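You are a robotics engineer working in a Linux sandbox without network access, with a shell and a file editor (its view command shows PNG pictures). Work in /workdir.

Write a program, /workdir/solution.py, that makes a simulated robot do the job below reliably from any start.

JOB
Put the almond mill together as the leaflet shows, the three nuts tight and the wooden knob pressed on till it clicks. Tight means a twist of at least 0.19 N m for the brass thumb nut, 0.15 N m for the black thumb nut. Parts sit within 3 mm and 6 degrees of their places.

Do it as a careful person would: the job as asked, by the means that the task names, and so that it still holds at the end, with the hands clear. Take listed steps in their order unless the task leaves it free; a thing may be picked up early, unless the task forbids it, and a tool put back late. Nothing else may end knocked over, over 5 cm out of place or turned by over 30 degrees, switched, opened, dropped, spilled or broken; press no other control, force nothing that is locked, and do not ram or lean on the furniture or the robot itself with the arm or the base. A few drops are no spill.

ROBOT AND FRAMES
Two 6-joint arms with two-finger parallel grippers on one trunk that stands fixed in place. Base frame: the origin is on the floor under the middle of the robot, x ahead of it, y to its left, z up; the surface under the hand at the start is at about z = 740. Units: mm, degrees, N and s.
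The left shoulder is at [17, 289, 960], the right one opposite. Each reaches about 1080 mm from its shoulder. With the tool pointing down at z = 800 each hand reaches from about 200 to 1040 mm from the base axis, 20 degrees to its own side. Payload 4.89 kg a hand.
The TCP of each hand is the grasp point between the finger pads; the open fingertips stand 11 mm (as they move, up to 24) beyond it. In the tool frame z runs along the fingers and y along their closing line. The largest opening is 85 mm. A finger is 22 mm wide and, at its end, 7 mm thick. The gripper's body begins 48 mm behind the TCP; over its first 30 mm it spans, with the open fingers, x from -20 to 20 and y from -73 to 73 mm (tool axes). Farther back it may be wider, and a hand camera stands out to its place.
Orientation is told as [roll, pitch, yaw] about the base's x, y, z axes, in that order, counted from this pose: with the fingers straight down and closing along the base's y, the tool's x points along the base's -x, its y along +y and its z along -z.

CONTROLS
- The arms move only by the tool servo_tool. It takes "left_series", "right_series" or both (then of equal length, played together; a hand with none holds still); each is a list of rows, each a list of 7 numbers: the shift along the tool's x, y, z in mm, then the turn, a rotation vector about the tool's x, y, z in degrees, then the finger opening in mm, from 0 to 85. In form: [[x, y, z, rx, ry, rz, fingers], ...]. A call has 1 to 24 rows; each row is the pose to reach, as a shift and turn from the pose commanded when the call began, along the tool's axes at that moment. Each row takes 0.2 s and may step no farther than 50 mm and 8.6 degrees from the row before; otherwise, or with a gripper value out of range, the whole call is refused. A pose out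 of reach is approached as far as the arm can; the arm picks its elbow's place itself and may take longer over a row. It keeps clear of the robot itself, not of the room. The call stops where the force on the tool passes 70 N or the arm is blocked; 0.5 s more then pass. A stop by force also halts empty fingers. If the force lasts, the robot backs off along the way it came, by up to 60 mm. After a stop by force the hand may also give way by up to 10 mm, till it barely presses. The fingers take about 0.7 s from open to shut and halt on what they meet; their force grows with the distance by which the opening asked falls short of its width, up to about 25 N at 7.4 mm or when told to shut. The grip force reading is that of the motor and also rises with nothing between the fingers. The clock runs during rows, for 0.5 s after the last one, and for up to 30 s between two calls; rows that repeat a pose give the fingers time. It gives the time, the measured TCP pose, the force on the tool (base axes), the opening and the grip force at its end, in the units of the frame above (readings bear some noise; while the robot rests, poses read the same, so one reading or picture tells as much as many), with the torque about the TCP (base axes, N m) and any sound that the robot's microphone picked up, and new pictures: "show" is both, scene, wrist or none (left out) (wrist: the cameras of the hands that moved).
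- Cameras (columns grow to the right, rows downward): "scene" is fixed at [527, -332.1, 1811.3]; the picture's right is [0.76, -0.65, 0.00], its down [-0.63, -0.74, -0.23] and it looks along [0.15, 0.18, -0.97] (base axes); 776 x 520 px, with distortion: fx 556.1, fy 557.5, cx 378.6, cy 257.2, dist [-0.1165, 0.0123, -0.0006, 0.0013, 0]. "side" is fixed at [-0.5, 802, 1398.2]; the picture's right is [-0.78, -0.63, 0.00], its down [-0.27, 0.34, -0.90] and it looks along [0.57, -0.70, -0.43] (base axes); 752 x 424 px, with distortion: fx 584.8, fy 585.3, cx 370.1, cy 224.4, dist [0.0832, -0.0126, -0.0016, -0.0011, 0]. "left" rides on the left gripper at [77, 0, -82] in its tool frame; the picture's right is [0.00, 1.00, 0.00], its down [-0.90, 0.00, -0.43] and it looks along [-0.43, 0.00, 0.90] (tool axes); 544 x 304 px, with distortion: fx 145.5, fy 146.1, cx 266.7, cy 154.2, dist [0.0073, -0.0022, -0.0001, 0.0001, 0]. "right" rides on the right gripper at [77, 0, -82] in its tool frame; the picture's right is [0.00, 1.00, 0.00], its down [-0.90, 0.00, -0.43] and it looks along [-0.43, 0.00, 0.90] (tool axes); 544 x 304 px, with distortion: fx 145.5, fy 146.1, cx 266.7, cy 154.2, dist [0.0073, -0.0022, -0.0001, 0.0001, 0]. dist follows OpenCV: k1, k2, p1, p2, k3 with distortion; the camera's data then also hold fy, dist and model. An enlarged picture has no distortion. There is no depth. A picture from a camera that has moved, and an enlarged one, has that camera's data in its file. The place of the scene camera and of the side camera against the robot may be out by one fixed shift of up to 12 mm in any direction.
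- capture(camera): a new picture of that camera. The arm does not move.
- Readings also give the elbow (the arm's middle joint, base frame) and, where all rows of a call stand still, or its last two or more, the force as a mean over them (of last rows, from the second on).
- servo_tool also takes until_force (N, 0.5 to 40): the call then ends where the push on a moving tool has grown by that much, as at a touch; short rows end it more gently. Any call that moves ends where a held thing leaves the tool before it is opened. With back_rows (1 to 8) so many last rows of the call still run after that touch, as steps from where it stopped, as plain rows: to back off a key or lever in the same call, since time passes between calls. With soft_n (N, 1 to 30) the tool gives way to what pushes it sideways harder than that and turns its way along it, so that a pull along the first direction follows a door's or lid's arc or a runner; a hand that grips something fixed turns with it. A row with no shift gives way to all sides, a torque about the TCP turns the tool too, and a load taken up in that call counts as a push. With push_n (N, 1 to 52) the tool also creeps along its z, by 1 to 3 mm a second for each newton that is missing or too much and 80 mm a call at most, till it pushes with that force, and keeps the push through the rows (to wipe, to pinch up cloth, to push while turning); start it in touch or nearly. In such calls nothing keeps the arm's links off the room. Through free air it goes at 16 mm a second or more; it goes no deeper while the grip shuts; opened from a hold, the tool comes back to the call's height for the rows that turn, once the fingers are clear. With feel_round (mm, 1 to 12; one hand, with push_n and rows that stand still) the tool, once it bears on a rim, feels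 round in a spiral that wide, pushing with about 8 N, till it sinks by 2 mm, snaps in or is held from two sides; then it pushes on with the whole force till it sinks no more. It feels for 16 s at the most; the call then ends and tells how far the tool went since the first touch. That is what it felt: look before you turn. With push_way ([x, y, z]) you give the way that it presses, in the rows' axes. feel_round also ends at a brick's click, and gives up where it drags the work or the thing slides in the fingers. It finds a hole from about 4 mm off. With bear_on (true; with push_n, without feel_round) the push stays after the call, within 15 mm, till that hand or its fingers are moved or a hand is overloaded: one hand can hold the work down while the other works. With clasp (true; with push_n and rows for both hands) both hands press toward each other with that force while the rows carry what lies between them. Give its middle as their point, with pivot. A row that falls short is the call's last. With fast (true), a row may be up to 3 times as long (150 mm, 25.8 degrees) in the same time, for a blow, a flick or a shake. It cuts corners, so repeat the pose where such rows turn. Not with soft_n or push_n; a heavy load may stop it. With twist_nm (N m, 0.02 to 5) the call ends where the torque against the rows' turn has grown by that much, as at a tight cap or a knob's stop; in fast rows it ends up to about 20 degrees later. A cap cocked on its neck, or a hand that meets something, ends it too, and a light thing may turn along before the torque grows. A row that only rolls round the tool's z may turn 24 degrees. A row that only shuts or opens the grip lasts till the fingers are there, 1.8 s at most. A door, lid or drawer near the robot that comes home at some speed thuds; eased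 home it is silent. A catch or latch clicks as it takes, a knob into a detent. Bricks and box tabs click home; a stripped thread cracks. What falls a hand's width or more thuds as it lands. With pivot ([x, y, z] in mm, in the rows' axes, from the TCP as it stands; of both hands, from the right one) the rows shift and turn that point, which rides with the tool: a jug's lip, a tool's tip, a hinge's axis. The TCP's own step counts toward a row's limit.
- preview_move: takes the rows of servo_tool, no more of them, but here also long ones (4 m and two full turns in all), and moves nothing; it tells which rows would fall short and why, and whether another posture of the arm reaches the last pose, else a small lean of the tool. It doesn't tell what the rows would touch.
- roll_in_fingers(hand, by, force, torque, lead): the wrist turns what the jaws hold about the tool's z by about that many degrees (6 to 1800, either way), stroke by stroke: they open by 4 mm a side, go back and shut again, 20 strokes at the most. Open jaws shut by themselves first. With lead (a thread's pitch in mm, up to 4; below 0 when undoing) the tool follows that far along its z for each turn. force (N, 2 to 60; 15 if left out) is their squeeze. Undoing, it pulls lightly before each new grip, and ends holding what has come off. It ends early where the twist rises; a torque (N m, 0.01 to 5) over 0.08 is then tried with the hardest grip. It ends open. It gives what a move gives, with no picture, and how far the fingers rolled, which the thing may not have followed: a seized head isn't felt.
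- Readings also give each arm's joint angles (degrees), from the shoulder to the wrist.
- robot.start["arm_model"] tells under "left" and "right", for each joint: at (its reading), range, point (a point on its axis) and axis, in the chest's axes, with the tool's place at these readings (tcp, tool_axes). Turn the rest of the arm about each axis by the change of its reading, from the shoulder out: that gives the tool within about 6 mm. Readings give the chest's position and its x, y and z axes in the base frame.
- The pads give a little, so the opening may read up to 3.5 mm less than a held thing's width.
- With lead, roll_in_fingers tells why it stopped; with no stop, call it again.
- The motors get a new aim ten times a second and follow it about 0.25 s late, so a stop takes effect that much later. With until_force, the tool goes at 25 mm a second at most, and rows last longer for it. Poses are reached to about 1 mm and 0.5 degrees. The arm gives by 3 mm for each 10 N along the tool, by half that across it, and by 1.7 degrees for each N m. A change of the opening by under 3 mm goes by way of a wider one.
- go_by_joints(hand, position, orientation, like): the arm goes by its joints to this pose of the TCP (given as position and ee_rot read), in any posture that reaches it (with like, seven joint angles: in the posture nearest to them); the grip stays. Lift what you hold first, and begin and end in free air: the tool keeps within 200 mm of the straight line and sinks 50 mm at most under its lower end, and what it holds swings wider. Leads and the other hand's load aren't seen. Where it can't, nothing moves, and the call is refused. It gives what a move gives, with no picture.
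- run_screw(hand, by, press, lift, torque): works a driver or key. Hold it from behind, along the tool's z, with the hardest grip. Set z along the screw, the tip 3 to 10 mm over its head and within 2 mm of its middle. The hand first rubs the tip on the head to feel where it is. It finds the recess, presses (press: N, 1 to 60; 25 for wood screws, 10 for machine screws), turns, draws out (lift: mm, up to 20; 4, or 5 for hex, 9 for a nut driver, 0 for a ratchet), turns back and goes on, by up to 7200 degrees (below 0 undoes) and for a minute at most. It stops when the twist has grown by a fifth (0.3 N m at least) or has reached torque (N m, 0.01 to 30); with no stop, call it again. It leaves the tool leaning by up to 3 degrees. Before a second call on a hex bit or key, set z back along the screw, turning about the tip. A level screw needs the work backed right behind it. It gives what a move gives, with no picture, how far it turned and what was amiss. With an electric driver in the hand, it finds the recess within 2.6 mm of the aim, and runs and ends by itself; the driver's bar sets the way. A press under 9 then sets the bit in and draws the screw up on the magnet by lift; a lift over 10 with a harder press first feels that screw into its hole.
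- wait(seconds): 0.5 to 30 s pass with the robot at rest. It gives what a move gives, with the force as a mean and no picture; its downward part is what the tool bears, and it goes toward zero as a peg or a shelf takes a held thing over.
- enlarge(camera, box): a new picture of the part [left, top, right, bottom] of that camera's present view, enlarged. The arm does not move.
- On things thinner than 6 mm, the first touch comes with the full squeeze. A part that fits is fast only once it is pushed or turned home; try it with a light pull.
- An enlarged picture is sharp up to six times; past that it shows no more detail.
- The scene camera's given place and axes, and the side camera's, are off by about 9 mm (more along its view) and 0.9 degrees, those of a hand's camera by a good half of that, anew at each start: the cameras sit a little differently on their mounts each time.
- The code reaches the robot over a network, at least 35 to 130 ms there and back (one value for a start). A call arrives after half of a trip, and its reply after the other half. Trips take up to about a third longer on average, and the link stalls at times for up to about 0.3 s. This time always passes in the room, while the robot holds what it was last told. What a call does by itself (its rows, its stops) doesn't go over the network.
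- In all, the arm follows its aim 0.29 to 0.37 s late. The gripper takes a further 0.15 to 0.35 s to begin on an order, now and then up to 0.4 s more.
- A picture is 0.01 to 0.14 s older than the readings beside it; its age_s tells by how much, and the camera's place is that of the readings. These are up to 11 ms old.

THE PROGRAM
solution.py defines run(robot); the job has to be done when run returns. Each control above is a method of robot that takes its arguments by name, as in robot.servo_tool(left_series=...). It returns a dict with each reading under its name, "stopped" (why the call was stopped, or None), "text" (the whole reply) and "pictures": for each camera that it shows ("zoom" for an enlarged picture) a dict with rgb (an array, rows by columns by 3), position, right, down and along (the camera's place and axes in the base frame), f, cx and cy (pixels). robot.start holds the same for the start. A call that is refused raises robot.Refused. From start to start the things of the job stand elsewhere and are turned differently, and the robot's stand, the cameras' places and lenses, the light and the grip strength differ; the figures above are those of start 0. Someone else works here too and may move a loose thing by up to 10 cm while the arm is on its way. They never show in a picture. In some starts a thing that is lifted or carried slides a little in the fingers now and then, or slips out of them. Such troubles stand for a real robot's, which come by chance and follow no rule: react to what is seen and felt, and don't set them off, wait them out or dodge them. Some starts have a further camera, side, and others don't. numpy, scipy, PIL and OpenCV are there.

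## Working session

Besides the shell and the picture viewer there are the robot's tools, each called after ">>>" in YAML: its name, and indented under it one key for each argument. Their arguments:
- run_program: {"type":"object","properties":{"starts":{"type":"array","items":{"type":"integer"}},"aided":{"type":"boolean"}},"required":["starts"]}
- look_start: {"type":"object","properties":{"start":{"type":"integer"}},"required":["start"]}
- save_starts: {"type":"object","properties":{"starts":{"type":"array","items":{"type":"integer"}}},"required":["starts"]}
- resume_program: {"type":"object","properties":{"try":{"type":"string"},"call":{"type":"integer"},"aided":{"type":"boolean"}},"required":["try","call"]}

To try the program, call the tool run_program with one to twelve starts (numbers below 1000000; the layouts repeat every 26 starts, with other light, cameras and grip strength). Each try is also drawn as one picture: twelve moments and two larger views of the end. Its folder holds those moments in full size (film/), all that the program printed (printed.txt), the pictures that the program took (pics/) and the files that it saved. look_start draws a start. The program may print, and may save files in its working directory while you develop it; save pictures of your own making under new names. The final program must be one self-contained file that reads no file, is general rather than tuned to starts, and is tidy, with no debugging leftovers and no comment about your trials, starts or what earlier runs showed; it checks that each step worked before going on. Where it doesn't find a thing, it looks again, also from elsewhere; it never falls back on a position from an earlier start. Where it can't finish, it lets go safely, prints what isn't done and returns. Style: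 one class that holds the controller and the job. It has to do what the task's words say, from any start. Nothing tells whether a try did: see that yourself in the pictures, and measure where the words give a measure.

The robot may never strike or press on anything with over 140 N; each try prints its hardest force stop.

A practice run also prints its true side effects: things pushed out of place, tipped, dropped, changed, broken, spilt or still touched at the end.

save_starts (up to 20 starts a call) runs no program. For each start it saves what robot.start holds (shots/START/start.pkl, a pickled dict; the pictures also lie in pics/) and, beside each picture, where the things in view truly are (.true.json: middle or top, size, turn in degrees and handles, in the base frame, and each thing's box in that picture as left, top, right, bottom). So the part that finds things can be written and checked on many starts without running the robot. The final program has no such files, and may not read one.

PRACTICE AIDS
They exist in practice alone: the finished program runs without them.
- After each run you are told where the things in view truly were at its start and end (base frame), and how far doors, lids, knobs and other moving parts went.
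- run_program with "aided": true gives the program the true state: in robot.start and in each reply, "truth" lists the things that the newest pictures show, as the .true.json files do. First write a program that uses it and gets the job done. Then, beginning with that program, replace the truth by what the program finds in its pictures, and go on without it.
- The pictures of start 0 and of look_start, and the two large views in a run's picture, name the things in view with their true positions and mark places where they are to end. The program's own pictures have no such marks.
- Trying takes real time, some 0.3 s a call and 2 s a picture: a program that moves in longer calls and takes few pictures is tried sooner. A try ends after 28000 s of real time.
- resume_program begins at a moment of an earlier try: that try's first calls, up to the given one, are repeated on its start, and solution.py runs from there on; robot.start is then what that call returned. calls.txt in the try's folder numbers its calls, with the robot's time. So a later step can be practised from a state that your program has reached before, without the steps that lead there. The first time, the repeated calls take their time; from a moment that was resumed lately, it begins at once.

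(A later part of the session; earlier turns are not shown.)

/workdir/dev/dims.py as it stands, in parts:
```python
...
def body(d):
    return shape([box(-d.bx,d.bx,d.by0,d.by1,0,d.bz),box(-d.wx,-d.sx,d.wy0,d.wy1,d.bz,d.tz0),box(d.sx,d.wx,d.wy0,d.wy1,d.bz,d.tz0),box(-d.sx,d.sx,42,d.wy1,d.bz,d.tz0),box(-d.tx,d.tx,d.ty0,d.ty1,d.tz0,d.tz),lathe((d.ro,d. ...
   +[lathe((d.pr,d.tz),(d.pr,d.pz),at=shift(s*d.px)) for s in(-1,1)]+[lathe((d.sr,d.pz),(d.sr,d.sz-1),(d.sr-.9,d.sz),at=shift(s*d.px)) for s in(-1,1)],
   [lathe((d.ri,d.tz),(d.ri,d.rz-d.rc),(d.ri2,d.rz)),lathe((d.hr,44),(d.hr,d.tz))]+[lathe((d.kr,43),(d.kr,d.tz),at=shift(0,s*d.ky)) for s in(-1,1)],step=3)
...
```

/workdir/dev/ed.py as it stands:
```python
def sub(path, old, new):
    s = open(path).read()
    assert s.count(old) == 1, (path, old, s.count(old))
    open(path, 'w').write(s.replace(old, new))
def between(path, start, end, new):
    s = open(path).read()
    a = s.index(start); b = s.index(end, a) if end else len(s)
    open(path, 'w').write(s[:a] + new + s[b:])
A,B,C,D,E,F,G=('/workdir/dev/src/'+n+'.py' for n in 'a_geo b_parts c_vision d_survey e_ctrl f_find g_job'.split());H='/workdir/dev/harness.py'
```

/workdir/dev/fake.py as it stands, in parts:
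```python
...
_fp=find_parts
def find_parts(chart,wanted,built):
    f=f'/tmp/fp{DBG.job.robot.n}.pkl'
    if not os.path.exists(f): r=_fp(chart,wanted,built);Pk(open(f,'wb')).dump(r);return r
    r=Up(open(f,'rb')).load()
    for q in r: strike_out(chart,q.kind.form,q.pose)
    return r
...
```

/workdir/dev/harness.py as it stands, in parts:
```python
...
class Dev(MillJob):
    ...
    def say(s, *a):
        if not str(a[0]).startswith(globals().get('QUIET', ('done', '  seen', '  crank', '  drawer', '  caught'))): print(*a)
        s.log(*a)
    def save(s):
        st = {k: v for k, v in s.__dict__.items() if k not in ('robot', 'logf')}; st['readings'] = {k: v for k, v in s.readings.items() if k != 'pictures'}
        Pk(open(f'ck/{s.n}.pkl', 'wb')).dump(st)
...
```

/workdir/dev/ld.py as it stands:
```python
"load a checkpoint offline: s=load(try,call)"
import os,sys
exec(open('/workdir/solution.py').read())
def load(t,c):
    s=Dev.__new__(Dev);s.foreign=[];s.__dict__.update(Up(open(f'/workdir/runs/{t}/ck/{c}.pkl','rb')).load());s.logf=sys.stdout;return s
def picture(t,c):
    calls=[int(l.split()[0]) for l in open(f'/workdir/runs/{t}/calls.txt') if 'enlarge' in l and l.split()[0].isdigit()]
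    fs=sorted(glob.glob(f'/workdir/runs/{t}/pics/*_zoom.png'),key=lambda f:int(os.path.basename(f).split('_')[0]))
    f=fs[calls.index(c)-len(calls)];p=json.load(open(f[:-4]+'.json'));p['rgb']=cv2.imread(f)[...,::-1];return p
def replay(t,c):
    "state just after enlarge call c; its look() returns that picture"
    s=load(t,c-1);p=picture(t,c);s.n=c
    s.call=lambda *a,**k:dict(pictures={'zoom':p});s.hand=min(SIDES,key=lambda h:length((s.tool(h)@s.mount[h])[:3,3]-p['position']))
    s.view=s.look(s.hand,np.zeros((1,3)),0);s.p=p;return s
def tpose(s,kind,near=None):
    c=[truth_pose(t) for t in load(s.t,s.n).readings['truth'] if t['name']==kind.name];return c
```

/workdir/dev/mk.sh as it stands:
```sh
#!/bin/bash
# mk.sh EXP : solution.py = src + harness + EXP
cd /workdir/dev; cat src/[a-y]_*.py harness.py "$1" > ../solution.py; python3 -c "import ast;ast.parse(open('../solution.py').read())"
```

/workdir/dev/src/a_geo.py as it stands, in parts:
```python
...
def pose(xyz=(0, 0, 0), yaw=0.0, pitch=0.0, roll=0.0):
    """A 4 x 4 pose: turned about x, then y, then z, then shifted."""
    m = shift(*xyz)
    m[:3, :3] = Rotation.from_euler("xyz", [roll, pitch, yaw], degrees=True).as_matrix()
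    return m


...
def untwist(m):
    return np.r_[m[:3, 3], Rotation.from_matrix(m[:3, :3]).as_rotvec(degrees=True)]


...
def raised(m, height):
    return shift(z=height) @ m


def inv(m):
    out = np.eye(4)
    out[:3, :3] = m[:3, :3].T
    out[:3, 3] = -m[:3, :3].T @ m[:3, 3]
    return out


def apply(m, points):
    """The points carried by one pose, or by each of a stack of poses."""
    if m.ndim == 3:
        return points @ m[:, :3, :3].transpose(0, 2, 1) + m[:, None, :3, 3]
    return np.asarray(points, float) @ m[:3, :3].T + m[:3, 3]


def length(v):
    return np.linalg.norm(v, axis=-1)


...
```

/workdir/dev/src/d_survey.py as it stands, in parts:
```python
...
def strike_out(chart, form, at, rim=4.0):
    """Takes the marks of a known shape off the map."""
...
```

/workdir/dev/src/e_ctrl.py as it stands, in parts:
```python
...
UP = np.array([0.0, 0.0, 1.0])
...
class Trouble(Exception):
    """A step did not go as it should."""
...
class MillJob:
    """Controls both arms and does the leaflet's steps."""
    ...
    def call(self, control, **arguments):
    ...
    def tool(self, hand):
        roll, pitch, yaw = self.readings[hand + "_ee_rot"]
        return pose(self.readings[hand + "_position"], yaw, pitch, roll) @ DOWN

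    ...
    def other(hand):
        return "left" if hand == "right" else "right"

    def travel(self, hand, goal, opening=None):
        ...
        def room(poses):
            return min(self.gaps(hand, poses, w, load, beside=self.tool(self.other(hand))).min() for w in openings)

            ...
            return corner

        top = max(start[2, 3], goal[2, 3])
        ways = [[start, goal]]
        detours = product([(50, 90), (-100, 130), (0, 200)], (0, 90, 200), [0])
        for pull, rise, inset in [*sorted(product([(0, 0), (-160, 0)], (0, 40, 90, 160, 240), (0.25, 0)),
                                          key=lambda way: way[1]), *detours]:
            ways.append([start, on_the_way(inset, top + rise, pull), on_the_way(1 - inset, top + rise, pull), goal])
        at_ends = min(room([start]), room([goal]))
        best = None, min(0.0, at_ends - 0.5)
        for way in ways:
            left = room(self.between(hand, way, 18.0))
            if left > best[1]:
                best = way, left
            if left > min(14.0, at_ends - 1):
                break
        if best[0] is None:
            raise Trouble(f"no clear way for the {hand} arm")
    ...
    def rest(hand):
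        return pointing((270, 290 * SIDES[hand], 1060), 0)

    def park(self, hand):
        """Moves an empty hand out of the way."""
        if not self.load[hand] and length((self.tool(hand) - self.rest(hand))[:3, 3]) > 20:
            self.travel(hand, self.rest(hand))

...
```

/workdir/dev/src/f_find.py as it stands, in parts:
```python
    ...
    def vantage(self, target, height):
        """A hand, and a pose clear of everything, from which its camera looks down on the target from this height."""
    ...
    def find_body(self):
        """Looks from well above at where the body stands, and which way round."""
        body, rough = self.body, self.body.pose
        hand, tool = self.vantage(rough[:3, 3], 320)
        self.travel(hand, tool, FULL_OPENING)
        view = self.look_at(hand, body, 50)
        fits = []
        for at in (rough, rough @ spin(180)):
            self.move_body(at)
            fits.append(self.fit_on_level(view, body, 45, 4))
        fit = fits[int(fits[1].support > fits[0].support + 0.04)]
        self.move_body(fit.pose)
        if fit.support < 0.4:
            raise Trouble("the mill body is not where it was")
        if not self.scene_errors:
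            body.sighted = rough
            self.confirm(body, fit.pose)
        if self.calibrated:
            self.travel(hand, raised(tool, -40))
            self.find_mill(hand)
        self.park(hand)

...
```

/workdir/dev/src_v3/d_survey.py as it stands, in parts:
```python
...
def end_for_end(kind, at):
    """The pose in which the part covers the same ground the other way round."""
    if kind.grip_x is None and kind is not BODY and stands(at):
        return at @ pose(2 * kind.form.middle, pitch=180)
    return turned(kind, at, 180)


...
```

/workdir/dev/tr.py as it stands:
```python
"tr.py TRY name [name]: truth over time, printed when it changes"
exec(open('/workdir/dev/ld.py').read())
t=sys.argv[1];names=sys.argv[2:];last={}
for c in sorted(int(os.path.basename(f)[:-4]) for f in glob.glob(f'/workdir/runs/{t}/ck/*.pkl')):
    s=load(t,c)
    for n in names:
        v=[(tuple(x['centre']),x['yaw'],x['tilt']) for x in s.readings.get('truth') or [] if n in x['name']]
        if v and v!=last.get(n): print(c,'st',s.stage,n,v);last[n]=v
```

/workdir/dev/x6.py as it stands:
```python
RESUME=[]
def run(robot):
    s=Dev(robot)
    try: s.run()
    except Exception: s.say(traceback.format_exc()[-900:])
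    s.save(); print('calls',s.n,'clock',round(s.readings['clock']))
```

```bash
cd /workdir/dev; export OMP_NUM_THREADS=1; grep -v "^  fit" ../runs/020_start34/log.txt | grep -B9 -A6 "^  at" | cut -c1-330; grep -n "slide_mill" ../runs/020_start34/log.txt | head -1 | cut -c1-80; cat fake.py | head -60
```

```text
61 t121 fit_drawer/slide_drawer_in/make_room_for/slide_mill/travel   L [709.6, -85.9, 945.4] [0.0, 0.3, -60.7] F[-0.3, 0.5, 0.4] T[0.03, -0.07, 0.01] w76.3  
62 t121 awer/slide_drawer_in/make_room_for/slide_mill/find_mill/look enlarge    
63 t122 fit_drawer/slide_drawer_in/make_room_for/slide_mill/close_on   L [708.0, -85.6, 918.7] [0.1, 0.3, -60.6] F[0.3, -0.8, 0.4] T[-0.03, -0.04, -0.02] w76.3  
64 t127 awer/slide_drawer_in/make_room_for/slide_mill/close_on/touch  {'until_force': 8} L [708.3, -84.0, 815.0] [-0.1, -0.4, -60.1] F[0.2, 0.1, -0.5] T[-0.01, -0.02, -0.03] w76.3  
65 t129 lide_drawer_in/make_room_for/slide_mill/close_on/set_fingers   L [707.5, -84.6, 815.2] [-0.3, -0.4, -59.8] F[-1.0, -2.9, -0.5] T[-0.09, 0.12, 0.29] w63.4  
66 t132 fit_drawer/slide_drawer_in/make_room_for/slide_mill/touch  {'until_force': 35} L [677.8, -100.0, 815.5] [0.5, -0.4, -60.1] F[12.4, 8.0, 0.9] T[-0.09, 0.19, 0.08] w62.8  
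67 t133 /slide_drawer_in/make_room_for/slide_mill/let_go/set_fingers   L [677.8, -99.9, 815.5] [0.4, -0.3, -60.1] F[0.3, 0.1, -0.7] T[0.02, -0.01, 0.01] w70.6  
68 t135 fit_drawer/slide_drawer_in/make_room_for/slide_mill/let_go   L [674.7, -103.8, 944.3] [-0.1, -0.3, -60.1] F[0.7, -0.4, -0.1] T[-0.01, 0.01, 0.0] w70.6  
69 t137 er/slide_drawer_in/make_room_for/slide_mill/find_body/travel   R [583.6, -144.8, 1056.9] [-0.1, 0.2, -0.1] F[1.2, 0.7, 0.2] T[0.03, 0.02, 0.01] w85.1  
  at 69 fit_drawer/slide_drawer_in/make_room_for/slide_mill/find_body/travel/play
70 t138 withdraw/back_out/touch  {'until_force': 10} L [678.1, -99.7, 945.9] [-0.1, -0.3, -60.1] F[0.9, -0.9, 0.0] T[-0.01, 0.01, -0.01] w70.6  
71 t142 withdraw/park/travel   L [269.1, 292.0, 1058.7] [0.0, 0.0, -0.2] F[0.6, -0.3, 0.1] T[0.02, -0.01, 0.0] w70.6  
72 t144 withdraw/park/travel   R [271.3, -291.2, 1060.9] [0.1, -0.1, -0.1] F[0.2, 0.2, 0.6] T[0.02, 0.0, 0.0] w85.1  
73 t144 survey/chart_bench enlarge    
74 t144 survey/chart_bench enlarge    
75 t144 survey/chart_bench enlarge    
70:34 t82 ide_drawer_in/make_room_for/slide_mill/set_aside/take/travel   R [687.
"kinematic fake robot for planner checks: fake.py N.."
import sys,pickle,json,time,os
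os.makedirs(f'/tmp/fake{sys.argv[1]}',exist_ok=True);os.chdir(f'/tmp/fake{sys.argv[1]}')
exec(open(os.environ.get('SOL','/workdir/solution.py')).read())
class Fake:
    class Refused(Exception): pass
    def __init__(s,n):
        d=pickle.load(open(glob.glob(f'/workdir/runs/*_start{n}/survey.pkl')[0],'rb'));s.n=n
        s.start=d['start'];s.st={k:v for k,v in s.start.items() if k not in('pictures','truth')};s.T=d['truth'];s.tiles=d['tiles'];s.k=0;s.st['text']='';s.st['stopped']=None;s.want=0;s.start.pop('truth')
    def enlarge(s,camera,box):
        s.k+=1;return dict(s.st,pictures={'zoom':s.tiles[(s.k-1)%9]})
    def wait(s,seconds): return dict(s.st)
    def servo_tool(s,**a):
        for h in SIDES:
            if h+'_series' in a:
                rows=a[h+'_series'];assert len(rows)<=24;prev=np.eye(4)
                for r in rows:
                    d=untwist(inv(prev)@twist(r));assert length(d[:3])<=50 and (length(d[3:])<=8.6 or length(d[3:5])<1e-6 and abs(d[5])<24),(d,);prev=twist(r)
                T=DBG.job.tool(h)@twist(rows[-1]);s.st[h+'_position']=T[:3,3].round(1).tolist();s.st[h+'_ee_rot']=Rotation.from_matrix((T@DOWN)[:3,:3]).as_euler('xyz',degrees=True).round(1).tolist()
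                s.st[h+'_width']=rows[-1][6] or (DBG.job.load[h].gripped if DBG.job.load[h] else s.want);s.st['clock']+=.2*len(rows)+.6
        return dict(s.st)
_fp=find_parts
def find_parts(chart,wanted,built):
    f=f'/tmp/fp{DBG.job.robot.n}.pkl'
    if not os.path.exists(f): r=_fp(chart,wanted,built);Pk(open(f,'wb')).dump(r);return r
    r=Up(open(f,'rb')).load()
    for q in r: strike_out(chart,q.kind.form,q.pose)
    return r
def true(s,thing):
    t=min((t for t in s.robot.T if t['name']==thing.kind.name),key=lambda t:length((truth_pose(t)-thing.pose)[:2,3]));at=truth_pose(t)
    if thing.pose[2,2]<-.9: at=end_for_end(thing.kind,at)
    if thing.kind.turns!=360: at=at@spin(0)
    if thing.kind.turns!=360:
        p=thing.kind.turns or 1;at=min((at@spin(a) for a in range(0,360,p)),key=lambda a:length(untwist(inv(a)@thing.pose)[3:]))
    return at
def fl(s,hand,thing):
    if thing.sighted is not None:
        at=true(s,thing);e=length((at-thing.pose)[:3,3]);s.errs.append(round(e));s.confirm(thing,at)
def fb(s):
    if s.calibrated: print('slid to',s.body.pose[:3,3]);return
    hand,tool=s.vantage(s.body.pose[:3,3],320);s.travel(hand,tool,85);s.body.sighted=s.body.pose;s.confirm(s.body,true(s,s.body));s.park(hand)
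def cal(s,h):
    n=len(list(s.views_round_body(h)));s.calibrated.append(h)
    if n<4: print('views',h,n)
_co=MillJob.close_on
def co(s,hand,thing,tool,back,width):
    s.robot.want=width;_co(s,hand,thing,tool,back,width);s.picks.append(f"{thing.kind.name.split()[-1][:4]}:{hand[0]}{np.degrees(np.arccos(min(1,-tool[2,2]))):.0f}")
def ph(s,hand,at,back=UP,push=0): s.line(hand,s.holding(hand,at));s.heard='snap'
def fc(s,hand,turn):
    c=s.built(CRANK);s.heard='snap';return c.pose@pose((14,0,0),pitch=0 if any(t.kind is BLACK_NUT for t in s.mill()) else 12)@shift(-14)
no=lambda *a:0
Dev.find_loose=fl;Dev.find_body=fb;Dev.calibrate=cal;Dev.close_on=co;Dev.press_home=ph;Dev.find_crank=fc
for k in 'check_hold find_mill look_at check_seated find_drawer tighten save'.split(): setattr(Dev,k,no)
Dev.stop_here=lambda s:s.failed
def wh(s): s.failed=True;Pk(open(f'/tmp/fail{s.robot.n}.pkl','wb')).dump({k:v for k,v in s.__dict__.items() if k not in('robot','logf')});return '/'.join(f.name for f in traceback.extract_tb(sys.exc_info()[2])[1:])
Dev.where=wh;Dev.failed=False
for n in map(int,sys.argv[1:]):
    Dev.picks=[];Dev.errs=[];t=time.time();print('==',n);run(Fake(n));print(f'{time.time()-t:.0f}s',' '.join(Dev.picks),Dev.errs,flush=True)
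```

```bash
cd /workdir/dev; export OMP_NUM_THREADS=1; cat > /tmp/e.py <<'EOF'
import sys; sys.path.insert(0,'/workdir/dev')
from ed import *
sub(F,'''        hand, tool = self.vantage(rough[:3, 3], 320)
''','''        hand, tool = self.vantage(rough[:3, 3], 320)
        self.park(self.other(hand))
''')
sub(E,'''        at_ends = min(room([start]), room([goal]))
''','''        ways += [[start, raised(start, rise), self.rest(hand), raised(goal, rise), goal] for rise in (150, 60, 0)]
        at_ends = min(room([start]), room([goal]))
''')
T='/workdir/dev/fake.py'
sub(T,"def find_parts(chart,wanted,built):","def find_parts(chart,wanted,*a):")
sub(T,"r=_fp(chart,wanted,built)","r=_fp(chart,wanted,*a)")
sub(T,"strike_out(chart,q.kind.form,q.pose)","strike_out(chart,q.kind.form,q.pose,12)")
sub(T,"at=end_for_end(thing.kind,at)","at=at@pose(2*thing.kind.form.middle,pitch=180)")
EOF
python3 /tmp/e.py; ./mk.sh x6.py; for d in ../runs/01[7-9]* ../runs/02*; do grep -H -A1 "left the fingers" $d/printed.txt | tr '\n' ' ' | sed 's/\.\.\/runs\///g; s/printed.txt//g' | cut -c1-330; grep -q "left the fingers" $d/printed.txt && echo; done; grep -h "leaves the tool\|left the tool\|has left\|no longer" ../runs/0[12]*/log.txt | cut -c1-420 | head
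```

```text
018_start1/:Trouble with the ring: the grinding ring left the fingers 018_start1/-  at 173 <lambda>/stack/lower_onto/bring/hold_over/travel/play/check_load 

019_start16/:Trouble with the drawer: the mill body left the fingers 019_start16/-  at 38 fit_drawer/slide_drawer_in/make_room_for/move_mill/fetch/take/line/play/check_load -- 019_start16/:Trouble with the drawer: the mill body left the fingers 019_start16/-  at 79 fit_drawer/slide_drawer_in/make_room_for/move_mill/fetch/take/li

019_start3/:Trouble with the second brass nut: the brass thumb nut left the fingers 019_start3/-  at 313 <lambda>/fit_brass_nut/bring/hold_over/travel/play/check_load 

020_start26/:Trouble with the drawer: the flour drawer left the fingers 020_start26/-  at 52 fit_drawer/slide_drawer_in/fetch/take/line/play/check_load -- 020_start26/:Trouble with the bridge: the mill bridge left the fingers 020_start26/-  at 269 <lambda>/stack/lower_onto/bring/hold_over/travel/play/check_load 

020_start27/:Trouble with the cone: the grinding cone left the fingers 020_start27/-  at 144 cone/stack/lower_onto/bring/hold_over/travel/play/check_load 

024_start39/:T mill hopper the mill hopper left the fingers 024_start39/-bronze bush 35 96 (array([  17., -122.,    8.]), 180) 

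173 t298 <lambda>/stack/lower_onto/bring/hold_over/travel   R [471.9, 4.6, 989.2] [-0.1, -44.7, 28.5] F[-0.4, 1.3, 0.0] T[-0.08, -0.05, -0.07] w0.0 stopped in row 7 (right hand): the held thing left the tool; the commanded pose is now the measured one stopped in row 7 (right hand): the held thing left the tool; the commanded pose is now the measured one
38 t82 it_drawer/slide_drawer_in/make_room_for/move_mill/fetch/take   R [778.6, -57.1, 838.6] [-0.1, 0.1, 121.6] F[-0.7, -0.5, 0.1] T[0.05, 0.04, -0.02] w16.2 stopped in row 3 (right hand): the held thing left the tool; the commanded pose is now the measured one stopped in row 3 (right hand): the held thing left the tool; the commanded pose is now the measured one
79 t165 it_drawer/slide_drawer_in/make_room_for/move_mill/fetch/take   R [777.5, -54.1, 841.4] [0.1, 0.0, 121.6] F[-0.3, -1.0, -1.1] T[0.04, 0.05, -0.01] w13.4 stopped in row 3 (right hand): the held thing left the tool; the commanded pose is now the measured one stopped in row 3 (right hand): the held thing left the tool; the commanded pose is now the measured one
313 t545 <lambda>/fit_brass_nut/bring/hold_over/travel   R [612.4, -79.2, 956.5] [-0.5, 0.4, 41.0] F[1.2, 0.8, -0.5] T[-0.04, 0.03, 0.0] w0.3 stopped in row 16 (right hand): the held thing left the tool; the commanded pose is now the measured one heard: thud | stopped in row 16 (right hand): the held thing left the tool; the commanded pose is now the measured one
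52 t106 fit_drawer/slide_drawer_in/fetch/take   R [472.8, -68.5, 803.7] [-0.1, -0.2, -38.9] F[-0.3, -0.7, -0.3] T[0.04, 0.01, 0.02] w0.2 stopped in row 3 (right hand): the held thing left the tool; the commanded pose is now the measured one stopped in row 3 (right hand): the held thing left the tool; the commanded pose is now the measured one
269 t411 <lambda>/stack/lower_onto/bring/hold_over/travel   R [829.1, -319.4, 983.8] [0.1, -0.4, -18.9] F[0.8, -0.6, -0.2] T[0.0, 0.04, -0.02] w0.1 stopped in row 8 (right hand): the held thing left the tool; the commanded pose is now the measured one heard: thud | stopped in row 8 (right hand): the held thing left the tool; the commanded pose is now the measured one
144 t248 cone/stack/lower_onto/bring/hold_over/travel   L [696.1, -86.3, 919.9] [-1.2, 43.1, -171.5] F[0.4, 0.8, -0.7] T[-0.06, 0.04, -0.04] w0.0 stopped in row 8 (left hand): the held thing left the tool; the commanded pose is now the measured one stopped in row 8 (left hand): the held thing left the tool; the commanded pose is now the measured one
67 t128 travel   R [779.1, -392.0, 835.4] [-0.1, 0.1, 0.4] F[-0.5, -0.2, 0.6] T[0.02, -0.01, 0.0] w0.3 stopped in row 1 (right hand): the held thing left the tool; the commanded pose is now the measured one stopped in row 1 (right hand): the held thing left the tool; the commanded pose is now the measured one
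```

```bash
cd /workdir/dev; export OMP_NUM_THREADS=1; cat > x9.py <<'EOF'
RESUME=[]
P_DROP=0.45
class Drop(Dev):
    carrying=False; dropped=()
    def hold_over(s,hand,seat,lift):
        s.carrying=s.stage not in s.dropped and s.rng.random()<P_DROP; s.dropped=(*s.dropped,s.stage)
        try: MillJob.hold_over(s,hand,seat,lift)
        finally: s.carrying=False
    def play(s,hand,poses,**o):
        if not (s.carrying and s.load[hand] and len(poses)>2): return MillJob.play(s,hand,poses,**o)
        s.carrying=False; th=s.load[hand]; k=int(s.rng.integers(0,len(poses)-2)); poses=poses[:k+3]
        if k>15: MillJob.play(s,hand,poses[:k-10]); poses=poses[k-10:]; k=10
        rows=[[*untwist(inv(s.tool(hand))@p).tolist(),0 if i<k else min(85,th.gripped+16)] for i,p in enumerate(poses)]
        s.call('servo_tool',**{hand+'_series':rows}); at=inv(s.body.pose)@th.pose; s.opening[hand]=rows[-1][6]
        s.load[hand]=th.held=None; s.things=[t for t in s.things if t is not th]; s.exits[hand]=[s.tool(hand)[:3,3]+40*UP]
        s.call('wait',seconds=1); s.call('capture',camera='scene')
        print('DROP',th.kind.name,s.n,'from',at[:3,3].round(),[(apply(inv(s.body.pose),t['centre']).round(),t['tilt']) for t in s.readings['truth'] if t['name']==th.kind.name])
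        raise Trouble('test')
def run(robot):
    s=Drop(robot); s.rng=np.random.default_rng(int(abs(robot.start['left_position'][0]*10)))
    try: s.run()
    except Exception: s.say(traceback.format_exc()[-900:])
    s.save(); print('calls',s.n,'clock',round(s.readings['clock']))
EOF
./mk.sh x6.py; rm -f /tmp/fp*.pkl; (python3 fake.py 9 10 > /tmp/f1.txt 2>&1 & python3 fake.py 11 13 > /tmp/f2.txt 2>&1; wait); cat /tmp/f1.txt /tmp/f2.txt | cut -c1-300; ./mk.sh x9.py; cp -r src src_v4
```

```text
== 9
survey ['mill body'] []
The mill is put together.
calls 304 clock 401
39s draw:l0 draw:l15 bush:l0 spin:l0 cone:r45 ring:r45 hopp:r30 brid:r0 nut:r0 nut:r30 nut:l0 bush:l0 coll:l0 cran:l0 nut:l0 cran:r67 knob:l0 [3, 1, 4, 2, 1, 2, 2, 2, 1, 5, 2, 0, 0, 1]
== 10
survey ['mill body'] []
The mill is put together.
calls 330 clock 433
51s nut:l0 draw:l0 draw:l15 bush:l0 bush:l0 spin:l0 cone:l45 ring:l45 hopp:r30 brid:r0 nut:r0 nut:r15 nut:l0 bush:l0 coll:r0 cran:r0 nut:l0 cran:r67 knob:l0 [1, 4, 2, 2, 1, 1, 1, 3, 2, 4, 2, 1, 1, 1]
== 11
survey ['mill body'] []
The mill is put together.
calls 343 clock 453
47s hopp:l0 draw:l0 draw:l15 bush:l60 spin:l15 cone:l45 ring:l45 hopp:l30 brid:r0 nut:r15 nut:r0 nut:r30 nut:r0 bush:l15 coll:r0 cran:r0 nut:l15 nut:r0 cran:l67 knob:r0 [3, 3, 2, 2, 2, 2, 5, 2, 3, 2, 1, 1, 0, 1]
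== 13
survey ['mill body'] [(array([840., 321.]), array([19., 12., 46.])), (array([778., 320.]), array([19., 12., 46.]))]
The mill is put together.
calls 319 clock 428
45s draw:l0 draw:l15 bush:l0 spin:l0 cone:l45 ring:l60 hopp:r30 brid:r15 nut:r0 nut:r15 nut:l0 bush:l0 coll:r0 cran:r0 nut:r0 nut:l0 cran:r67 knob:r0 [2, 1, 2, 0, 1, 2, 2, 0, 2, 3, 1, 0, 0, 0]
```

>>> run_program:
  starts: [61,62,63,65]
  aided: true

```text
start 61: the program ran to its end; ended at 151 s after 63 calls; force stops 0; side effects: none; picture: runs/025_start61/film.png
truly, at the start (base frame, mm): mill body middle [708.0, -72.0, 821.0], turned -76.0 degrees; flour drawer middle [495.0, 147.0, 760.0], turned -171.0 degrees; bronze bush middle [537.0, 31.0, 748.0], turned 140.0 degrees; mill spindle middle [631.0, 79.0, 816.0], turned -85.0 degrees; grinding cone middle [505.0, -150.0, 751.0], turned 169.0 degrees; grinding ring middle [374.0, -48.0, 755.0], turned 148.0 degrees; mill hopper middle [741.0, -256.0, 766.0], turned -171.0 degrees; mill bridge middle [831.0, -394.0, 744.0], turned -30.0 degrees; bronze bush middle [792.0, 300.0, 748.0], turned 34.0 degrees; red collar middle [591.0, -5.0, 746.0], turned -141.0 degrees; mill crank middle [526.0, -60.0, 752.0], turned 84.0 degrees; brass thumb nut middle [706.0, -480.0, 747.0], turned -173.0 degrees; brass thumb nut middle [634.0, -407.0, 747.0], turned -75.0 degrees; black thumb nut middle [567.0, -319.0, 749.0], turned -62.0 degrees; wooden knob middle [591.0, -195.0, 759.0], turned 175.0 degrees; parts block middle [626.0, 129.0, 750.0], turned -85.0 degrees
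truly, at the end (base frame, mm): mill body middle [708.0, -72.0, 821.0], turned -76.0 degrees; flour drawer middle [520.0, 67.0, 769.0], turned 104.0 degrees; bronze bush middle [537.0, 31.0, 748.0], turned 140.0 degrees; mill spindle middle [631.0, 79.0, 816.0], turned -85.0 degrees; grinding cone middle [505.0, -150.0, 751.0], turned 169.0 degrees; grinding ring middle [374.0, -48.0, 755.0], turned 148.0 degrees; mill hopper middle [741.0, -256.0, 766.0], turned -171.0 degrees; mill bridge middle [831.0, -394.0, 744.0], turned -30.0 degrees; bronze bush middle [792.0, 300.0, 748.0], turned 34.0 degrees; red collar middle [591.0, -5.0, 746.0], turned -141.0 degrees; mill crank middle [526.0, -60.0, 752.0], turned 84.0 degrees; brass thumb nut middle [706.0, -480.0, 747.0], turned -173.0 degrees; brass thumb nut middle [634.0, -407.0, 747.0], turned -75.0 degrees; black thumb nut middle [567.0, -319.0, 749.0], turned -62.0 degrees; wooden knob middle [591.0, -195.0, 759.0], turned 175.0 degrees
survey ['mill body'] []
DROP flour drawer 43 from [-154. -128.   66.] [(array([-182., -147.,   29.]), 20)]
Trouble with the drawer: test
  at 43 fit_drawer/slide_drawer_in/hold_over/hold_over/travel/play
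survey [] []
Trouble with the drawer: no way to move the bronze bush
  at 54 fit_drawer/slide_drawer_in/fetch/free_up/set_aside
survey [] []
Trouble with the drawer: no way to move the bronze bush
  at 63 fit_drawer/slide_drawer_in/fetch/free_up/set_aside
calls 63 clock 119

start 62: the program ran to its end; ended at 377 s after 188 calls; force stops 0; side effects: none; picture: runs/025_start62/film.png
truly, at the start (base frame, mm): mill body middle [705.0, -70.0, 821.0], turned -90.0 degrees; flour drawer middle [643.0, 295.0, 760.0], turned 113.0 degrees; bronze bush middle [851.0, 166.0, 748.0], turned -172.0 degrees; mill spindle middle [769.0, 137.0, 816.0], turned -84.0 degrees; grinding cone middle [654.0, 55.0, 751.0], turned 101.0 degrees; grinding ring middle [506.0, -53.0, 755.0], turned -97.0 degrees; mill hopper middle [744.0, -241.0, 766.0], turned 146.0 degrees; mill bridge middle [416.0, -238.0, 744.0], turned 92.0 degrees; bronze bush middle [752.0, 86.0, 748.0], turned -54.0 degrees; red collar middle [650.0, -402.0, 746.0], turned 86.0 degrees; mill crank middle [651.0, -312.0, 752.0], turned 88.0 degrees; brass thumb nut middle [666.0, -465.0, 747.0], turned 27.0 degrees; brass thumb nut middle [828.0, -46.0, 747.0], turned -152.0 degrees; black thumb nut middle [591.0, -81.0, 749.0], turned -104.0 degrees; wooden knob middle [585.0, -228.0, 759.0], turned -86.0 degrees; parts block middle [764.0, 187.0, 750.0], turned -84.0 degrees
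truly, at the end (base frame, mm): mill body middle [705.0, -70.0, 821.0], turned -90.0 degrees; flour drawer middle [688.0, -70.0, 768.0], turned -90.0 degrees; bronze bush middle [706.0, -70.0, 796.0], turned 157.0 degrees; mill spindle middle [769.0, 137.0, 816.0], turned -84.0 degrees; grinding cone middle [654.0, 55.0, 751.0], turned 101.0 degrees; grinding ring middle [506.0, -53.0, 755.0], turned -97.0 degrees; mill hopper middle [744.0, -241.0, 766.0], turned 146.0 degrees; mill bridge middle [416.0, -238.0, 744.0], turned 92.0 degrees; bronze bush middle [752.0, 86.0, 748.0], turned -54.0 degrees; red collar middle [650.0, -402.0, 746.0], turned 86.0 degrees; mill crank middle [651.0, -312.0, 752.0], turned 88.0 degrees; brass thumb nut middle [666.0, -465.0, 747.0], turned 27.0 degrees; brass thumb nut middle [828.0, -46.0, 747.0], turned -152.0 degrees; black thumb nut middle [429.0, 50.0, 749.0], turned -104.0 degrees; wooden knob middle [585.0, -228.0, 759.0], turned -86.0 degrees; parts block middle [764.0, 187.0, 750.0], turned -84.0 degrees
survey ['mill body'] []
DROP flour drawer 56 from [-117. -103.   64.] [(array([-179.,  -89.,   20.]), 0)]
Trouble with the drawer: test
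  at 56 fit_drawer/slide_drawer_in/hold_over/hold_over/travel/play
survey [] [(array([1048., -307.]), array([13.,  6., 46.]))]
Trouble with the spindle: no way to move the mill spindle
  at 164 <lambda>/stack/lower_onto/bring/fetch/free_up/set_aside
survey [] []
Trouble with the spindle: the mill spindle is not where it was
  at 176 <lambda>/stack/lower_onto/bring/fetch/take/find_loose
survey [] [(array([1046., -303.]), array([12.,  6., 46.]))]
Trouble with the spindle: the mill spindle is not where it was
  at 188 <lambda>/stack/lower_onto/bring/fetch/take/find_loose
calls 188 clock 377

start 63: the program ran to its end; ended at 425 s after 273 calls; force stops 0; side effects: none; picture: runs/025_start63/film.png
truly, at the start (base frame, mm): mill body middle [805.0, -120.0, 821.0], turned -90.0 degrees; flour drawer middle [693.0, 61.0, 760.0], turned -89.0 degrees; bronze bush middle [944.0, 142.0, 748.0], turned 17.0 degrees; mill spindle middle [869.0, 21.0, 816.0], turned -91.0 degrees; grinding cone middle [771.0, 138.0, 751.0], turned -103.0 degrees; grinding ring middle [704.0, 217.0, 755.0], turned 88.0 degrees; mill hopper middle [652.0, -190.0, 766.0], turned 8.0 degrees; mill bridge middle [851.0, -336.0, 744.0], turned 94.0 degrees; bronze bush middle [827.0, 71.0, 748.0], turned 121.0 degrees; red collar middle [916.0, -135.0, 746.0], turned -12.0 degrees; mill crank middle [627.0, -47.0, 752.0], turned 160.0 degrees; brass thumb nut middle [852.0, -475.0, 747.0], turned -173.0 degrees; brass thumb nut middle [1060.0, -478.0, 747.0], turned 23.0 degrees; black thumb nut middle [943.0, 25.0, 749.0], turned 7.0 degrees; wooden knob middle [791.0, -389.0, 759.0], turned -11.0 degrees; parts block middle [870.0, 71.0, 750.0], turned -91.0 degrees
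truly, at the end (base frame, mm): mill body middle [805.0, -120.0, 821.0], turned -90.0 degrees; flour drawer middle [788.0, -120.0, 768.0], turned -90.0 degrees; bronze bush middle [944.0, 142.0, 748.0], turned 17.0 degrees; mill spindle middle [827.0, -121.0, 807.0], turned -10.0 degrees; grinding cone middle [771.0, 138.0, 751.0], turned -103.0 degrees; grinding ring middle [704.0, 217.0, 755.0], turned 88.0 degrees; mill hopper middle [532.0, -151.0, 766.0], turned 7.0 degrees; mill bridge middle [851.0, -336.0, 744.0], turned 94.0 degrees; bronze bush middle [806.0, -120.0, 796.0], turned 140.0 degrees; red collar middle [916.0, -135.0, 746.0], turned -12.0 degrees; mill crank middle [627.0, -47.0, 752.0], turned 160.0 degrees; brass thumb nut middle [852.0, -475.0, 747.0], turned -173.0 degrees; brass thumb nut middle [1060.0, -478.0, 747.0], turned 23.0 degrees; black thumb nut middle [943.0, 25.0, 749.0], turned 7.0 degrees; wooden knob middle [791.0, -389.0, 759.0], turned -11.0 degrees; slide valve middle [695.0, 514.0, 754.0], turned -90.0 degrees
survey ['mill body'] []
Trouble with the drawer: the mill hopper is not where it was
  at 35 fit_drawer/slide_drawer_in/make_room_for/set_aside/take/find_loose
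survey [] []
  slid flour drawer 125 [ 0.73  0.15 -0.7   0.03 -3.17 -0.81] 0.71 0.77
DROP mill spindle 186 from [-36.  17.  89.] [(array([ 1., 22., 67.]), 90)]
Trouble with the spindle: test
  at 186 <lambda>/stack/lower_onto/bring/hold_over/hold_over/travel/play
survey ['mill spindle'] []
  left on mill mill spindle [-2.13 -0.26  0.03 -0.29 -0.37 -0.34] 0.4 263 0.9669811320754716
Trouble with the spindle: no mill spindle is in sight
  at 243 <lambda>/stack/lower_onto/bring/loose/search_for
survey ['mill spindle'] []
  left on mill mill spindle [-1.92 -0.1   0.01  0.05  0.16 59.73] 0.4 263 0.8578431372549019
Trouble with the spindle: the mill spindle is not where it was
  at 273 <lambda>/stack/lower_onto/bring/fetch/free_up/set_aside/take/find_loose
calls 273 clock 425

start 65: the program ran to its end; ended at 255 s after 113 calls; force stops 0; side effects: none; picture: runs/025_start65/film.png
truly, at the start (base frame, mm): mill body middle [691.0, -156.0, 821.0], turned -99.0 degrees; flour drawer middle [459.0, -301.0, 760.0], turned -5.0 degrees; bronze bush middle [722.0, 209.0, 748.0], turned -170.0 degrees; mill spindle middle [720.0, 15.0, 816.0], turned -89.0 degrees; grinding cone middle [531.0, -176.0, 751.0], turned 97.0 degrees; grinding ring middle [821.0, 65.0, 755.0], turned -49.0 degrees; mill hopper middle [779.0, -392.0, 766.0], turned -158.0 degrees; mill bridge middle [687.0, -461.0, 744.0], turned -92.0 degrees; bronze bush middle [523.0, 21.0, 748.0], turned 30.0 degrees; red collar middle [893.0, -462.0, 746.0], turned 1.0 degrees; mill crank middle [626.0, -332.0, 752.0], turned -107.0 degrees; brass thumb nut middle [674.0, -596.0, 747.0], turned -46.0 degrees; brass thumb nut middle [411.0, -427.0, 747.0], turned -81.0 degrees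; black thumb nut middle [800.0, -232.0, 749.0], turned 100.0 degrees; wooden knob middle [745.0, -478.0, 759.0], turned 11.0 degrees; parts block middle [719.0, 65.0, 750.0], turned -89.0 degrees
truly, at the end (base frame, mm): mill body middle [691.0, -156.0, 821.0], turned -99.0 degrees; flour drawer middle [674.0, -154.0, 768.0], turned -99.0 degrees; bronze bush middle [722.0, 209.0, 748.0], turned -170.0 degrees; mill spindle middle [720.0, 15.0, 816.0], turned -89.0 degrees; grinding cone middle [531.0, -176.0, 751.0], turned 97.0 degrees; grinding ring middle [821.0, 65.0, 755.0], turned -49.0 degrees; mill hopper middle [779.0, -392.0, 766.0], turned -158.0 degrees; mill bridge middle [687.0, -461.0, 744.0], turned -92.0 degrees; bronze bush middle [532.0, -29.0, 748.0], turned -8.0 degrees; red collar middle [893.0, -462.0, 746.0], turned 1.0 degrees; mill crank middle [626.0, -332.0, 752.0], turned -107.0 degrees; brass thumb nut middle [674.0, -596.0, 747.0], turned -46.0 degrees; brass thumb nut middle [411.0, -427.0, 747.0], turned -81.0 degrees; black thumb nut middle [800.0, -232.0, 749.0], turned 100.0 degrees; wooden knob middle [745.0, -478.0, 759.0], turned 11.0 degrees; parts block middle [719.0, 65.0, 750.0], turned -89.0 degrees
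survey ['mill body'] []
DROP bronze bush 82 from [-52. -69.  80.] [(array([-366.,  -32.,    8.]), 0), (array([-110., -121.,    8.]), 180)]
Trouble with the lower bush: test
  at 82 <lambda>/stack/lower_onto/bring/hold_over/hold_over/travel/play
survey [] []
Trouble with the lower bush: the bronze bush is not where it was
  at 95 <lambda>/stack/lower_onto/bring/fetch/take/find_loose
survey [] []
Trouble with the lower bush: the bronze bush left the fingers
  at 113 <lambda>/stack/lower_onto/bring/fetch/free_up/set_aside/take/line/play/play/check_load
calls 113 clock 255
```

```bash
cd /workdir/dev; export OMP_NUM_THREADS=1; sed -n '/^16[0-9] /,$p' ../runs/025_start62/log.txt | grep -v chart_bench | cut -c1-200 | awk '/^  fit/{n++; if(n>3) next} !/^  fit/{n=0} {print}' | head -40; ls ../runs/025_start62/fit | tail -30 | tr '\n' ' '
```

```text
160 t314 <lambda>/stack/lower_onto/let_go/set_fingers   L [705.6, -69.5, 821.2] [0.1, -0.3, -45.7] F[0.4, -1.2, -0.1] T[-0.04, 0.01, 0.0] w29.9  
161 t315 <lambda>/stack/lower_onto/let_go   L [707.3, -68.9, 863.5] [0.2, -0.3, -45.7] F[-0.4, -0.3, 0.4] T[0.02, 0.01, -0.02] w29.9  
162 t315 <lambda>/stack/check_seated/look enlarge    
  fit 162.1 fit_turned/fit_on_level sup 0.78 n 83 [ 0.82  0.82  0.   -0.01] -> [706.09 -69.49 787.59] -30.6
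  fit 162.2 check_seated/fit_turned sup 0.77 n 83 [-0.02  0.02 -0.    0.01  0.11 -0.  ] -> [706.08 -69.46 787.59] -30.6
  seen bronze bush [ 0.2   0.87 -0.    0.01  0.11 -0.01] 0.77 83 T[0.53 0.11 0.41] yaw -0 tilt 0
done the lower bush 162 315
163 t319 <lambda>/stack/lower_onto/bring/fetch/take/travel   L [769.4, 138.9, 945.5] [-0.2, 0.0, -83.3] F[-0.2, 0.1, 0.1] T[0.03, 0.01, -0.01] w21.6  
164 t319 <lambda>/stack/lower_onto/bring/fetch/take/find_loose/look enlarge    
  fit 164.1 find_loose/fit_on_level sup 0.79 n 273 [ 0.18 -0.12  0.    0.5 ] -> [769.46 136.57 745.1 ] 96.0
  fit 164.2 <genexpr>/fit_on_level sup 0.83 n 12 [ 0.25  0.21 -0.   -0.05] -> [744.88  83.89 751.27] -109.3
  fit 164.3 <genexpr>/fit_on_level sup 0.87 n 23 [-0.1   0.18 -0.   -0.04] -> [746.33 236.2  751.27] 89.0
  at 164 <lambda>/stack/lower_onto/bring/fetch/free_up/set_aside
165 t329 withdraw/park/travel   L [268.7, 287.3, 1056.9] [-0.1, -0.1, 0.0] F[0.4, 0.2, -0.2] T[-0.03, 0.04, -0.02] w21.6  
survey [] []
175 t351 <lambda>/stack/lower_onto/bring/fetch/take/travel   L [748.2, 164.6, 943.1] [0.0, 0.1, -8.0] F[-0.1, -0.1, 0.2] T[-0.01, 0.0, -0.01] w21.6  
176 t351 <lambda>/stack/lower_onto/bring/fetch/take/find_loose/look enlarge    
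  fit 176.1 find_loose/fit_on_level sup 0.19 n 259 [-0.72  0.68 -0.   -0.1 ] -> [742.51 148.44 745.09] 97.8
  fit 176.2 <genexpr>/fit_on_level sup 0.38 n 71 [-0.09 -0.91  0.   -0.16] -> [753.53  80.66 751.27] -88.5
  fit 176.3 <genexpr>/fit_on_level sup 0.34 n 85 [-0.08  0.24 -0.    0.18] -> [755.34  81.19 751.27] -58.0
  at 176 <lambda>/stack/lower_onto/bring/fetch/take/find_loose
177 t359 withdraw/park/travel   L [269.6, 292.1, 1059.2] [0.0, 0.0, -0.2] F[-0.9, -0.3, -0.4] T[0.0, 0.03, -0.02] w21.6  
survey [] [(array([1046., -303.]), array([12.,  6., 46.]))]
187 t377 <lambda>/stack/lower_onto/bring/fetch/take/travel   L [745.0, 164.2, 945.1] [0.0, 0.0, -7.8] F[-0.3, -0.5, 0.4] T[0.04, -0.01, 0.04] w21.6  
188 t377 <lambda>/stack/lower_onto/bring/fetch/take/find_loose/look enlarge    
  fit 188.1 find_loose/fit_on_level sup 0.19 n 263 [ 0.1   0.14 -0.   -0.09] -> [742.45 147.79 745.09] 95.5
  fit 188.2 <genexpr>/fit_on_level sup 0.40 n 72 [-0.1  -1.    0.   -0.51] -> [753.42  80.89 751.27] -91.1
  fit 188.3 <genexpr>/fit_on_level sup 0.00 n 29 [-0.01 -0.   -0.   -0.02] -> [694.38 223.77 751.27] 108.5
  at 188 <lambda>/stack/lower_onto/bring/fetch/take/find_loose
139_1.jpg 141_1.jpg 141_2.jpg 141_3.jpg 141_4.jpg 141_5.jpg 141_6.jpg 141_7.jpg 141_8.jpg 141_9.jpg 146_1.jpg 146_2.jpg 148_1.jpg 148_2.jpg 149_1.jpg 149_2.jpg 162_1.jpg 162_2.jpg 164_1.jpg 164_2.jpg 164_3.jpg 164_4.jpg 176_1.jpg 176_2.jpg 176_3.jpg 176_4.jpg 188_1.jpg 188_2.jpg 188_3.jpg 188_4.jpg 
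```

```bash
cd /workdir/dev; export OMP_NUM_THREADS=1; cat > /tmp/t.py <<'EOF'
exec(open('/workdir/dev/ld.py').read())
def idw(P,E,p):
    w=1/(length(P-p)**2+900)**1.5; return np.average(E,0,w)
def aff(P,E,p,sig=.012):
    X=np.c_[np.ones(len(P)),(P-p)[:,:2]]; w=np.ones(len(P))
    for _ in range(6):
        c=np.linalg.solve(X.T@(w[:,None]*X)+np.diag([1e-6,(1.5/sig)**2,(1.5/sig)**2]),X.T@(w[:,None]*E)); w=1/(1+(length(E-X@c)/3)**2)
    return c[0]
for t in '019_start3 019_start7 019_start15 020_start28 020_start30 020_start31 020_start34 024_start35 024_start36 024_start39 025_start63'.split():
    c=max(int(os.path.basename(f)[:-4]) for f in glob.glob(f'/workdir/runs/{t}/ck/*.pkl')); s=load(t,c)
    P,E=np.array(s.scene_errors).transpose(1,0,2)
    print(t,len(P),'idw',np.array([length(idw(P[:k],E[:k],P[k])-E[k]) for k in range(1,len(P))]).round().astype(int),'aff',np.array([length(aff(P[:k],E[:k],P[k])-E[k]) for k in range(1,len(P))]).round().astype(int))
EOF
python3 /tmp/t.py; python3 tr.py 025_start63 hopper | head -5;  python3 tr.py 025_start65 bush | tail -8 | cut -c1-200; sed -n '/^94 /,$p' ../runs/025_start65/log.txt | grep -v chart_bench | cut -c1-230 | awk '/^  fit/{n++; if(n>14) next} !/^  fit/{n=0} {print}' | sed 's/<genexpr>.fit_on_level//; s/\[[^]]*\] -> //' | head -70
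```

```text
019_start3 16 idw [1 1 1 1 1 2 1 1 1 1 2 2 1 1 1] aff [1 1 1 1 1 2 1 0 1 0 1 1 0 0 0]
019_start7 16 idw [ 1  3  2  2  1  3 17 16  4 11  2  1  5  2  1] aff [ 1  3  2  3  1  3 18  2  0  1  1  0  2  2  3]
019_start15 16 idw [3 6 2 2 3 5 8 1 2 2 2 2 3 1 2] aff [3 6 1 2 1 3 5 2 1 1 2 2 1 1 1]
020_start28 15 idw [4 3 2 3 3 2 7 7 2 4 1 3 2 0] aff [4 3 2 2 2 1 1 1 1 1 1 1 2 1]
020_start30 15 idw [26 26  3  6  2  9  7  5  4  2  1  5 17  2] aff [26 17  4  3  1  3  4  2  3  1  0  3  0  1]
020_start31 15 idw [5 1 6 5 1 7 3 1 2 2 2 0 1 2] aff [5 1 5 3 1 2 1 0 1 1 1 0 0 1]
020_start34 16 idw [1 1 1 2 2 2 2 2 1 1 0 1 1 1 1] aff [1 1 1 2 1 2 1 1 1 0 1 1 0 1 1]
024_start35 15 idw [9 1 5 1 3 1 2 4 2 8 3 1 1 1] aff [9 1 2 1 0 1 3 1 1 4 1 1 1 0]
024_start36 15 idw [4 2 2 4 2 1 1 1 1 1 1 2 1 1] aff [4 2 3 4 2 1 2 3 0 1 1 1 1 1]
024_start39 15 idw [3 3 2 2 2 1 2 3 3 2 2 1 1 2] aff [3 3 1 1 2 1 1 2 1 1 1 1 1 1]
025_start63 5 idw [1 3 1 1] aff [1 3 1 1]
0 st 0 hopper [((652.0, -190.0, 766.0), 8.0, 0)]
34 st 1 hopper [((685.0, -124.0, 766.0), 7.0, 0)]
51 st 1 hopper [((684.0, -126.0, 800.0), 7.0, 0)]
53 st 1 hopper [((526.0, -147.0, 811.0), 7.0, 0)]
55 st 1 hopper [((530.0, -152.0, 775.0), 7.0, 0)]
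77 st 2 bush [((722.0, 209.0, 748.0), -170.0, 0), ((523.0, 21.0, 749.0), 30.0, 0)]
78 st 2 bush [((722.0, 209.0, 748.0), -170.0, 0), ((522.0, 21.0, 783.0), 30.0, 0)]
80 st 2 bush [((722.0, 209.0, 748.0), -170.0, 0), ((591.0, -28.0, 748.0), -12.0, 180)]
94 st 2 bush [((722.0, 209.0, 748.0), -170.0, 0), ((536.0, -29.0, 749.0), -15.0, 180)]
95 st 2 bush [((722.0, 209.0, 748.0), -170.0, 0), ((532.0, -29.0, 748.0), -13.0, 180)]
96 st 2 bush [((722.0, 209.0, 748.0), -170.0, 0), ((526.0, -29.0, 748.0), -13.0, 180)]
112 st 2 bush [((722.0, 209.0, 748.0), -170.0, 0), ((526.0, -29.0, 749.0), -13.0, 180)]
113 st 2 bush [((722.0, 209.0, 748.0), -170.0, 0), ((532.0, -29.0, 748.0), -8.0, 180)]
94 t195 <lambda>/stack/lower_onto/bring/fetch/take/travel   R [592.5, -30.3, 810.5] [0.0, 0.4, 29.7] F[0.1, 0.3, 1.2] T[0.0, -0.03, 0.04] w36.0  
95 t195 <lambda>/stack/lower_onto/bring/fetch/take/find_loose/look enlarge    
  fit 95.1 find_loose/fit_on_level sup 0.00 n 100 [611.22 -31.64 740.22] 0.0
  fit 95.2  sup 0.01 n 100 [594.35 -10.94 740.22] -0.0
  fit 95.3  sup 0.00 n 73 [594.88 -53.62 746.71] 24.0
  fit 95.4  sup 0.00 n 83 [576.04  -9.72 746.71] 1.0
  fit 95.5  sup 0.01 n 79 [599.69 -51.39 746.71] 35.3
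  fit 95.6  sup 0.01 n 154 [588.05 -15.57 752.02] 25.0
  fit 95.7  sup 0.00 n 107 [606.85 -11.89 752.02] -178.0
  fit 95.8  sup 0.01 n 154 [588.07 -15.66 752.02] 25.3
  fit 95.9  sup 0.00 n 192 [578.22 -39.99 757.22] 180.0
  at 95 <lambda>/stack/lower_onto/bring/fetch/take/find_loose
96 t201 withdraw/park/travel   R [269.2, -293.2, 1058.2] [0.0, -0.3, 0.1] F[-1.4, -0.4, 0.2] T[0.0, -0.02, 0.01] w36.0  
survey [] []
106 t215 <lambda>/stack/lower_onto/bring/fetch/take/travel   R [526.7, -30.6, 813.3] [-0.1, 0.2, 30.0] F[-0.2, 0.5, 0.8] T[0.01, 0.01, 0.0] w36.0  
107 t215 <lambda>/stack/lower_onto/bring/fetch/take/find_loose/look enlarge    
  fit 107.1 find_loose/fit_on_level sup 0.52 n 115 [523.44 -31.14 740.22] 0.0
  fit 107.2  sup 0.53 n 115 [523.59 -31.28 740.22] 0.0
  fit 107.3  sup 0.55 n 116 [531.08 -25.51 746.71] -145.2
  fit 107.4  sup 0.50 n 115 [530.47 -24.86 746.7 ] -138.9
  fit 107.5  sup 0.52 n 117 [530.45 -24.84 746.7 ] -138.7
  fit 107.6  sup 0.45 n 128 [529.9  -24.79 752.02] -135.9
  fit 107.7  sup 0.45 n 169 [516.01 -39.49 752.02] 43.1
  fit 107.8  sup 0.45 n 171 [515.96 -39.48 752.02] 42.7
  fit 107.9  sup 0.76 n 193 [526.06 -29.34 757.21] -180.0
108 t250 >/stack/lower_onto/bring/fetch/free_up/set_aside/take/travel   R [522.7, -14.0, 808.1] [-0.8, 59.7, 104.4] F[-0.3, 0.7, 0.2] T[0.01, -0.01, -0.02] w36.0  
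109 t250 ower_onto/bring/fetch/free_up/set_aside/take/find_loose/look enlarge    
  fit 109.1 find_loose/fit_on_level sup 0.79 n 196 [525.48 -28.51 757.22] -180.0
110 t250 stack/lower_onto/bring/fetch/free_up/set_aside/take/close_on   R [520.6, -13.9, 784.0] [0.3, 60.2, 105.2] F[0.1, 0.5, -0.1] T[-0.05, 0.01, 0.01] w36.0  
111 t252 lower_onto/bring/fetch/free_up/set_aside/take/close_on/touch  {'until_force': 8} R [521.6, -13.8, 764.1] [0.3, 60.2, 105.3] F[-0.5, 1.1, 0.3] T[-0.03, 0.0, -0.01] w36.0  
112 t253 onto/bring/fetch/free_up/set_aside/take/close_on/set_fingers   R [521.6, -13.6, 763.9] [0.2, 60.0, 105.2] F[-1.1, 0.1, -0.6] T[0.02, 0.02, -0.03] w23.9  
113 t255 <lambda>/stack/lower_onto/bring/fetch/free_up/set_aside/take   R [521.9, -13.9, 799.1] [0.2, 60.0, 105.2] F[-0.5, -0.1, 0.9] T[0.01, -0.04, -0.03] w0.1  
  at 113 <lambda>/stack/lower_onto/bring/fetch/free_up/set_aside/take/line/play/play/check_load
```

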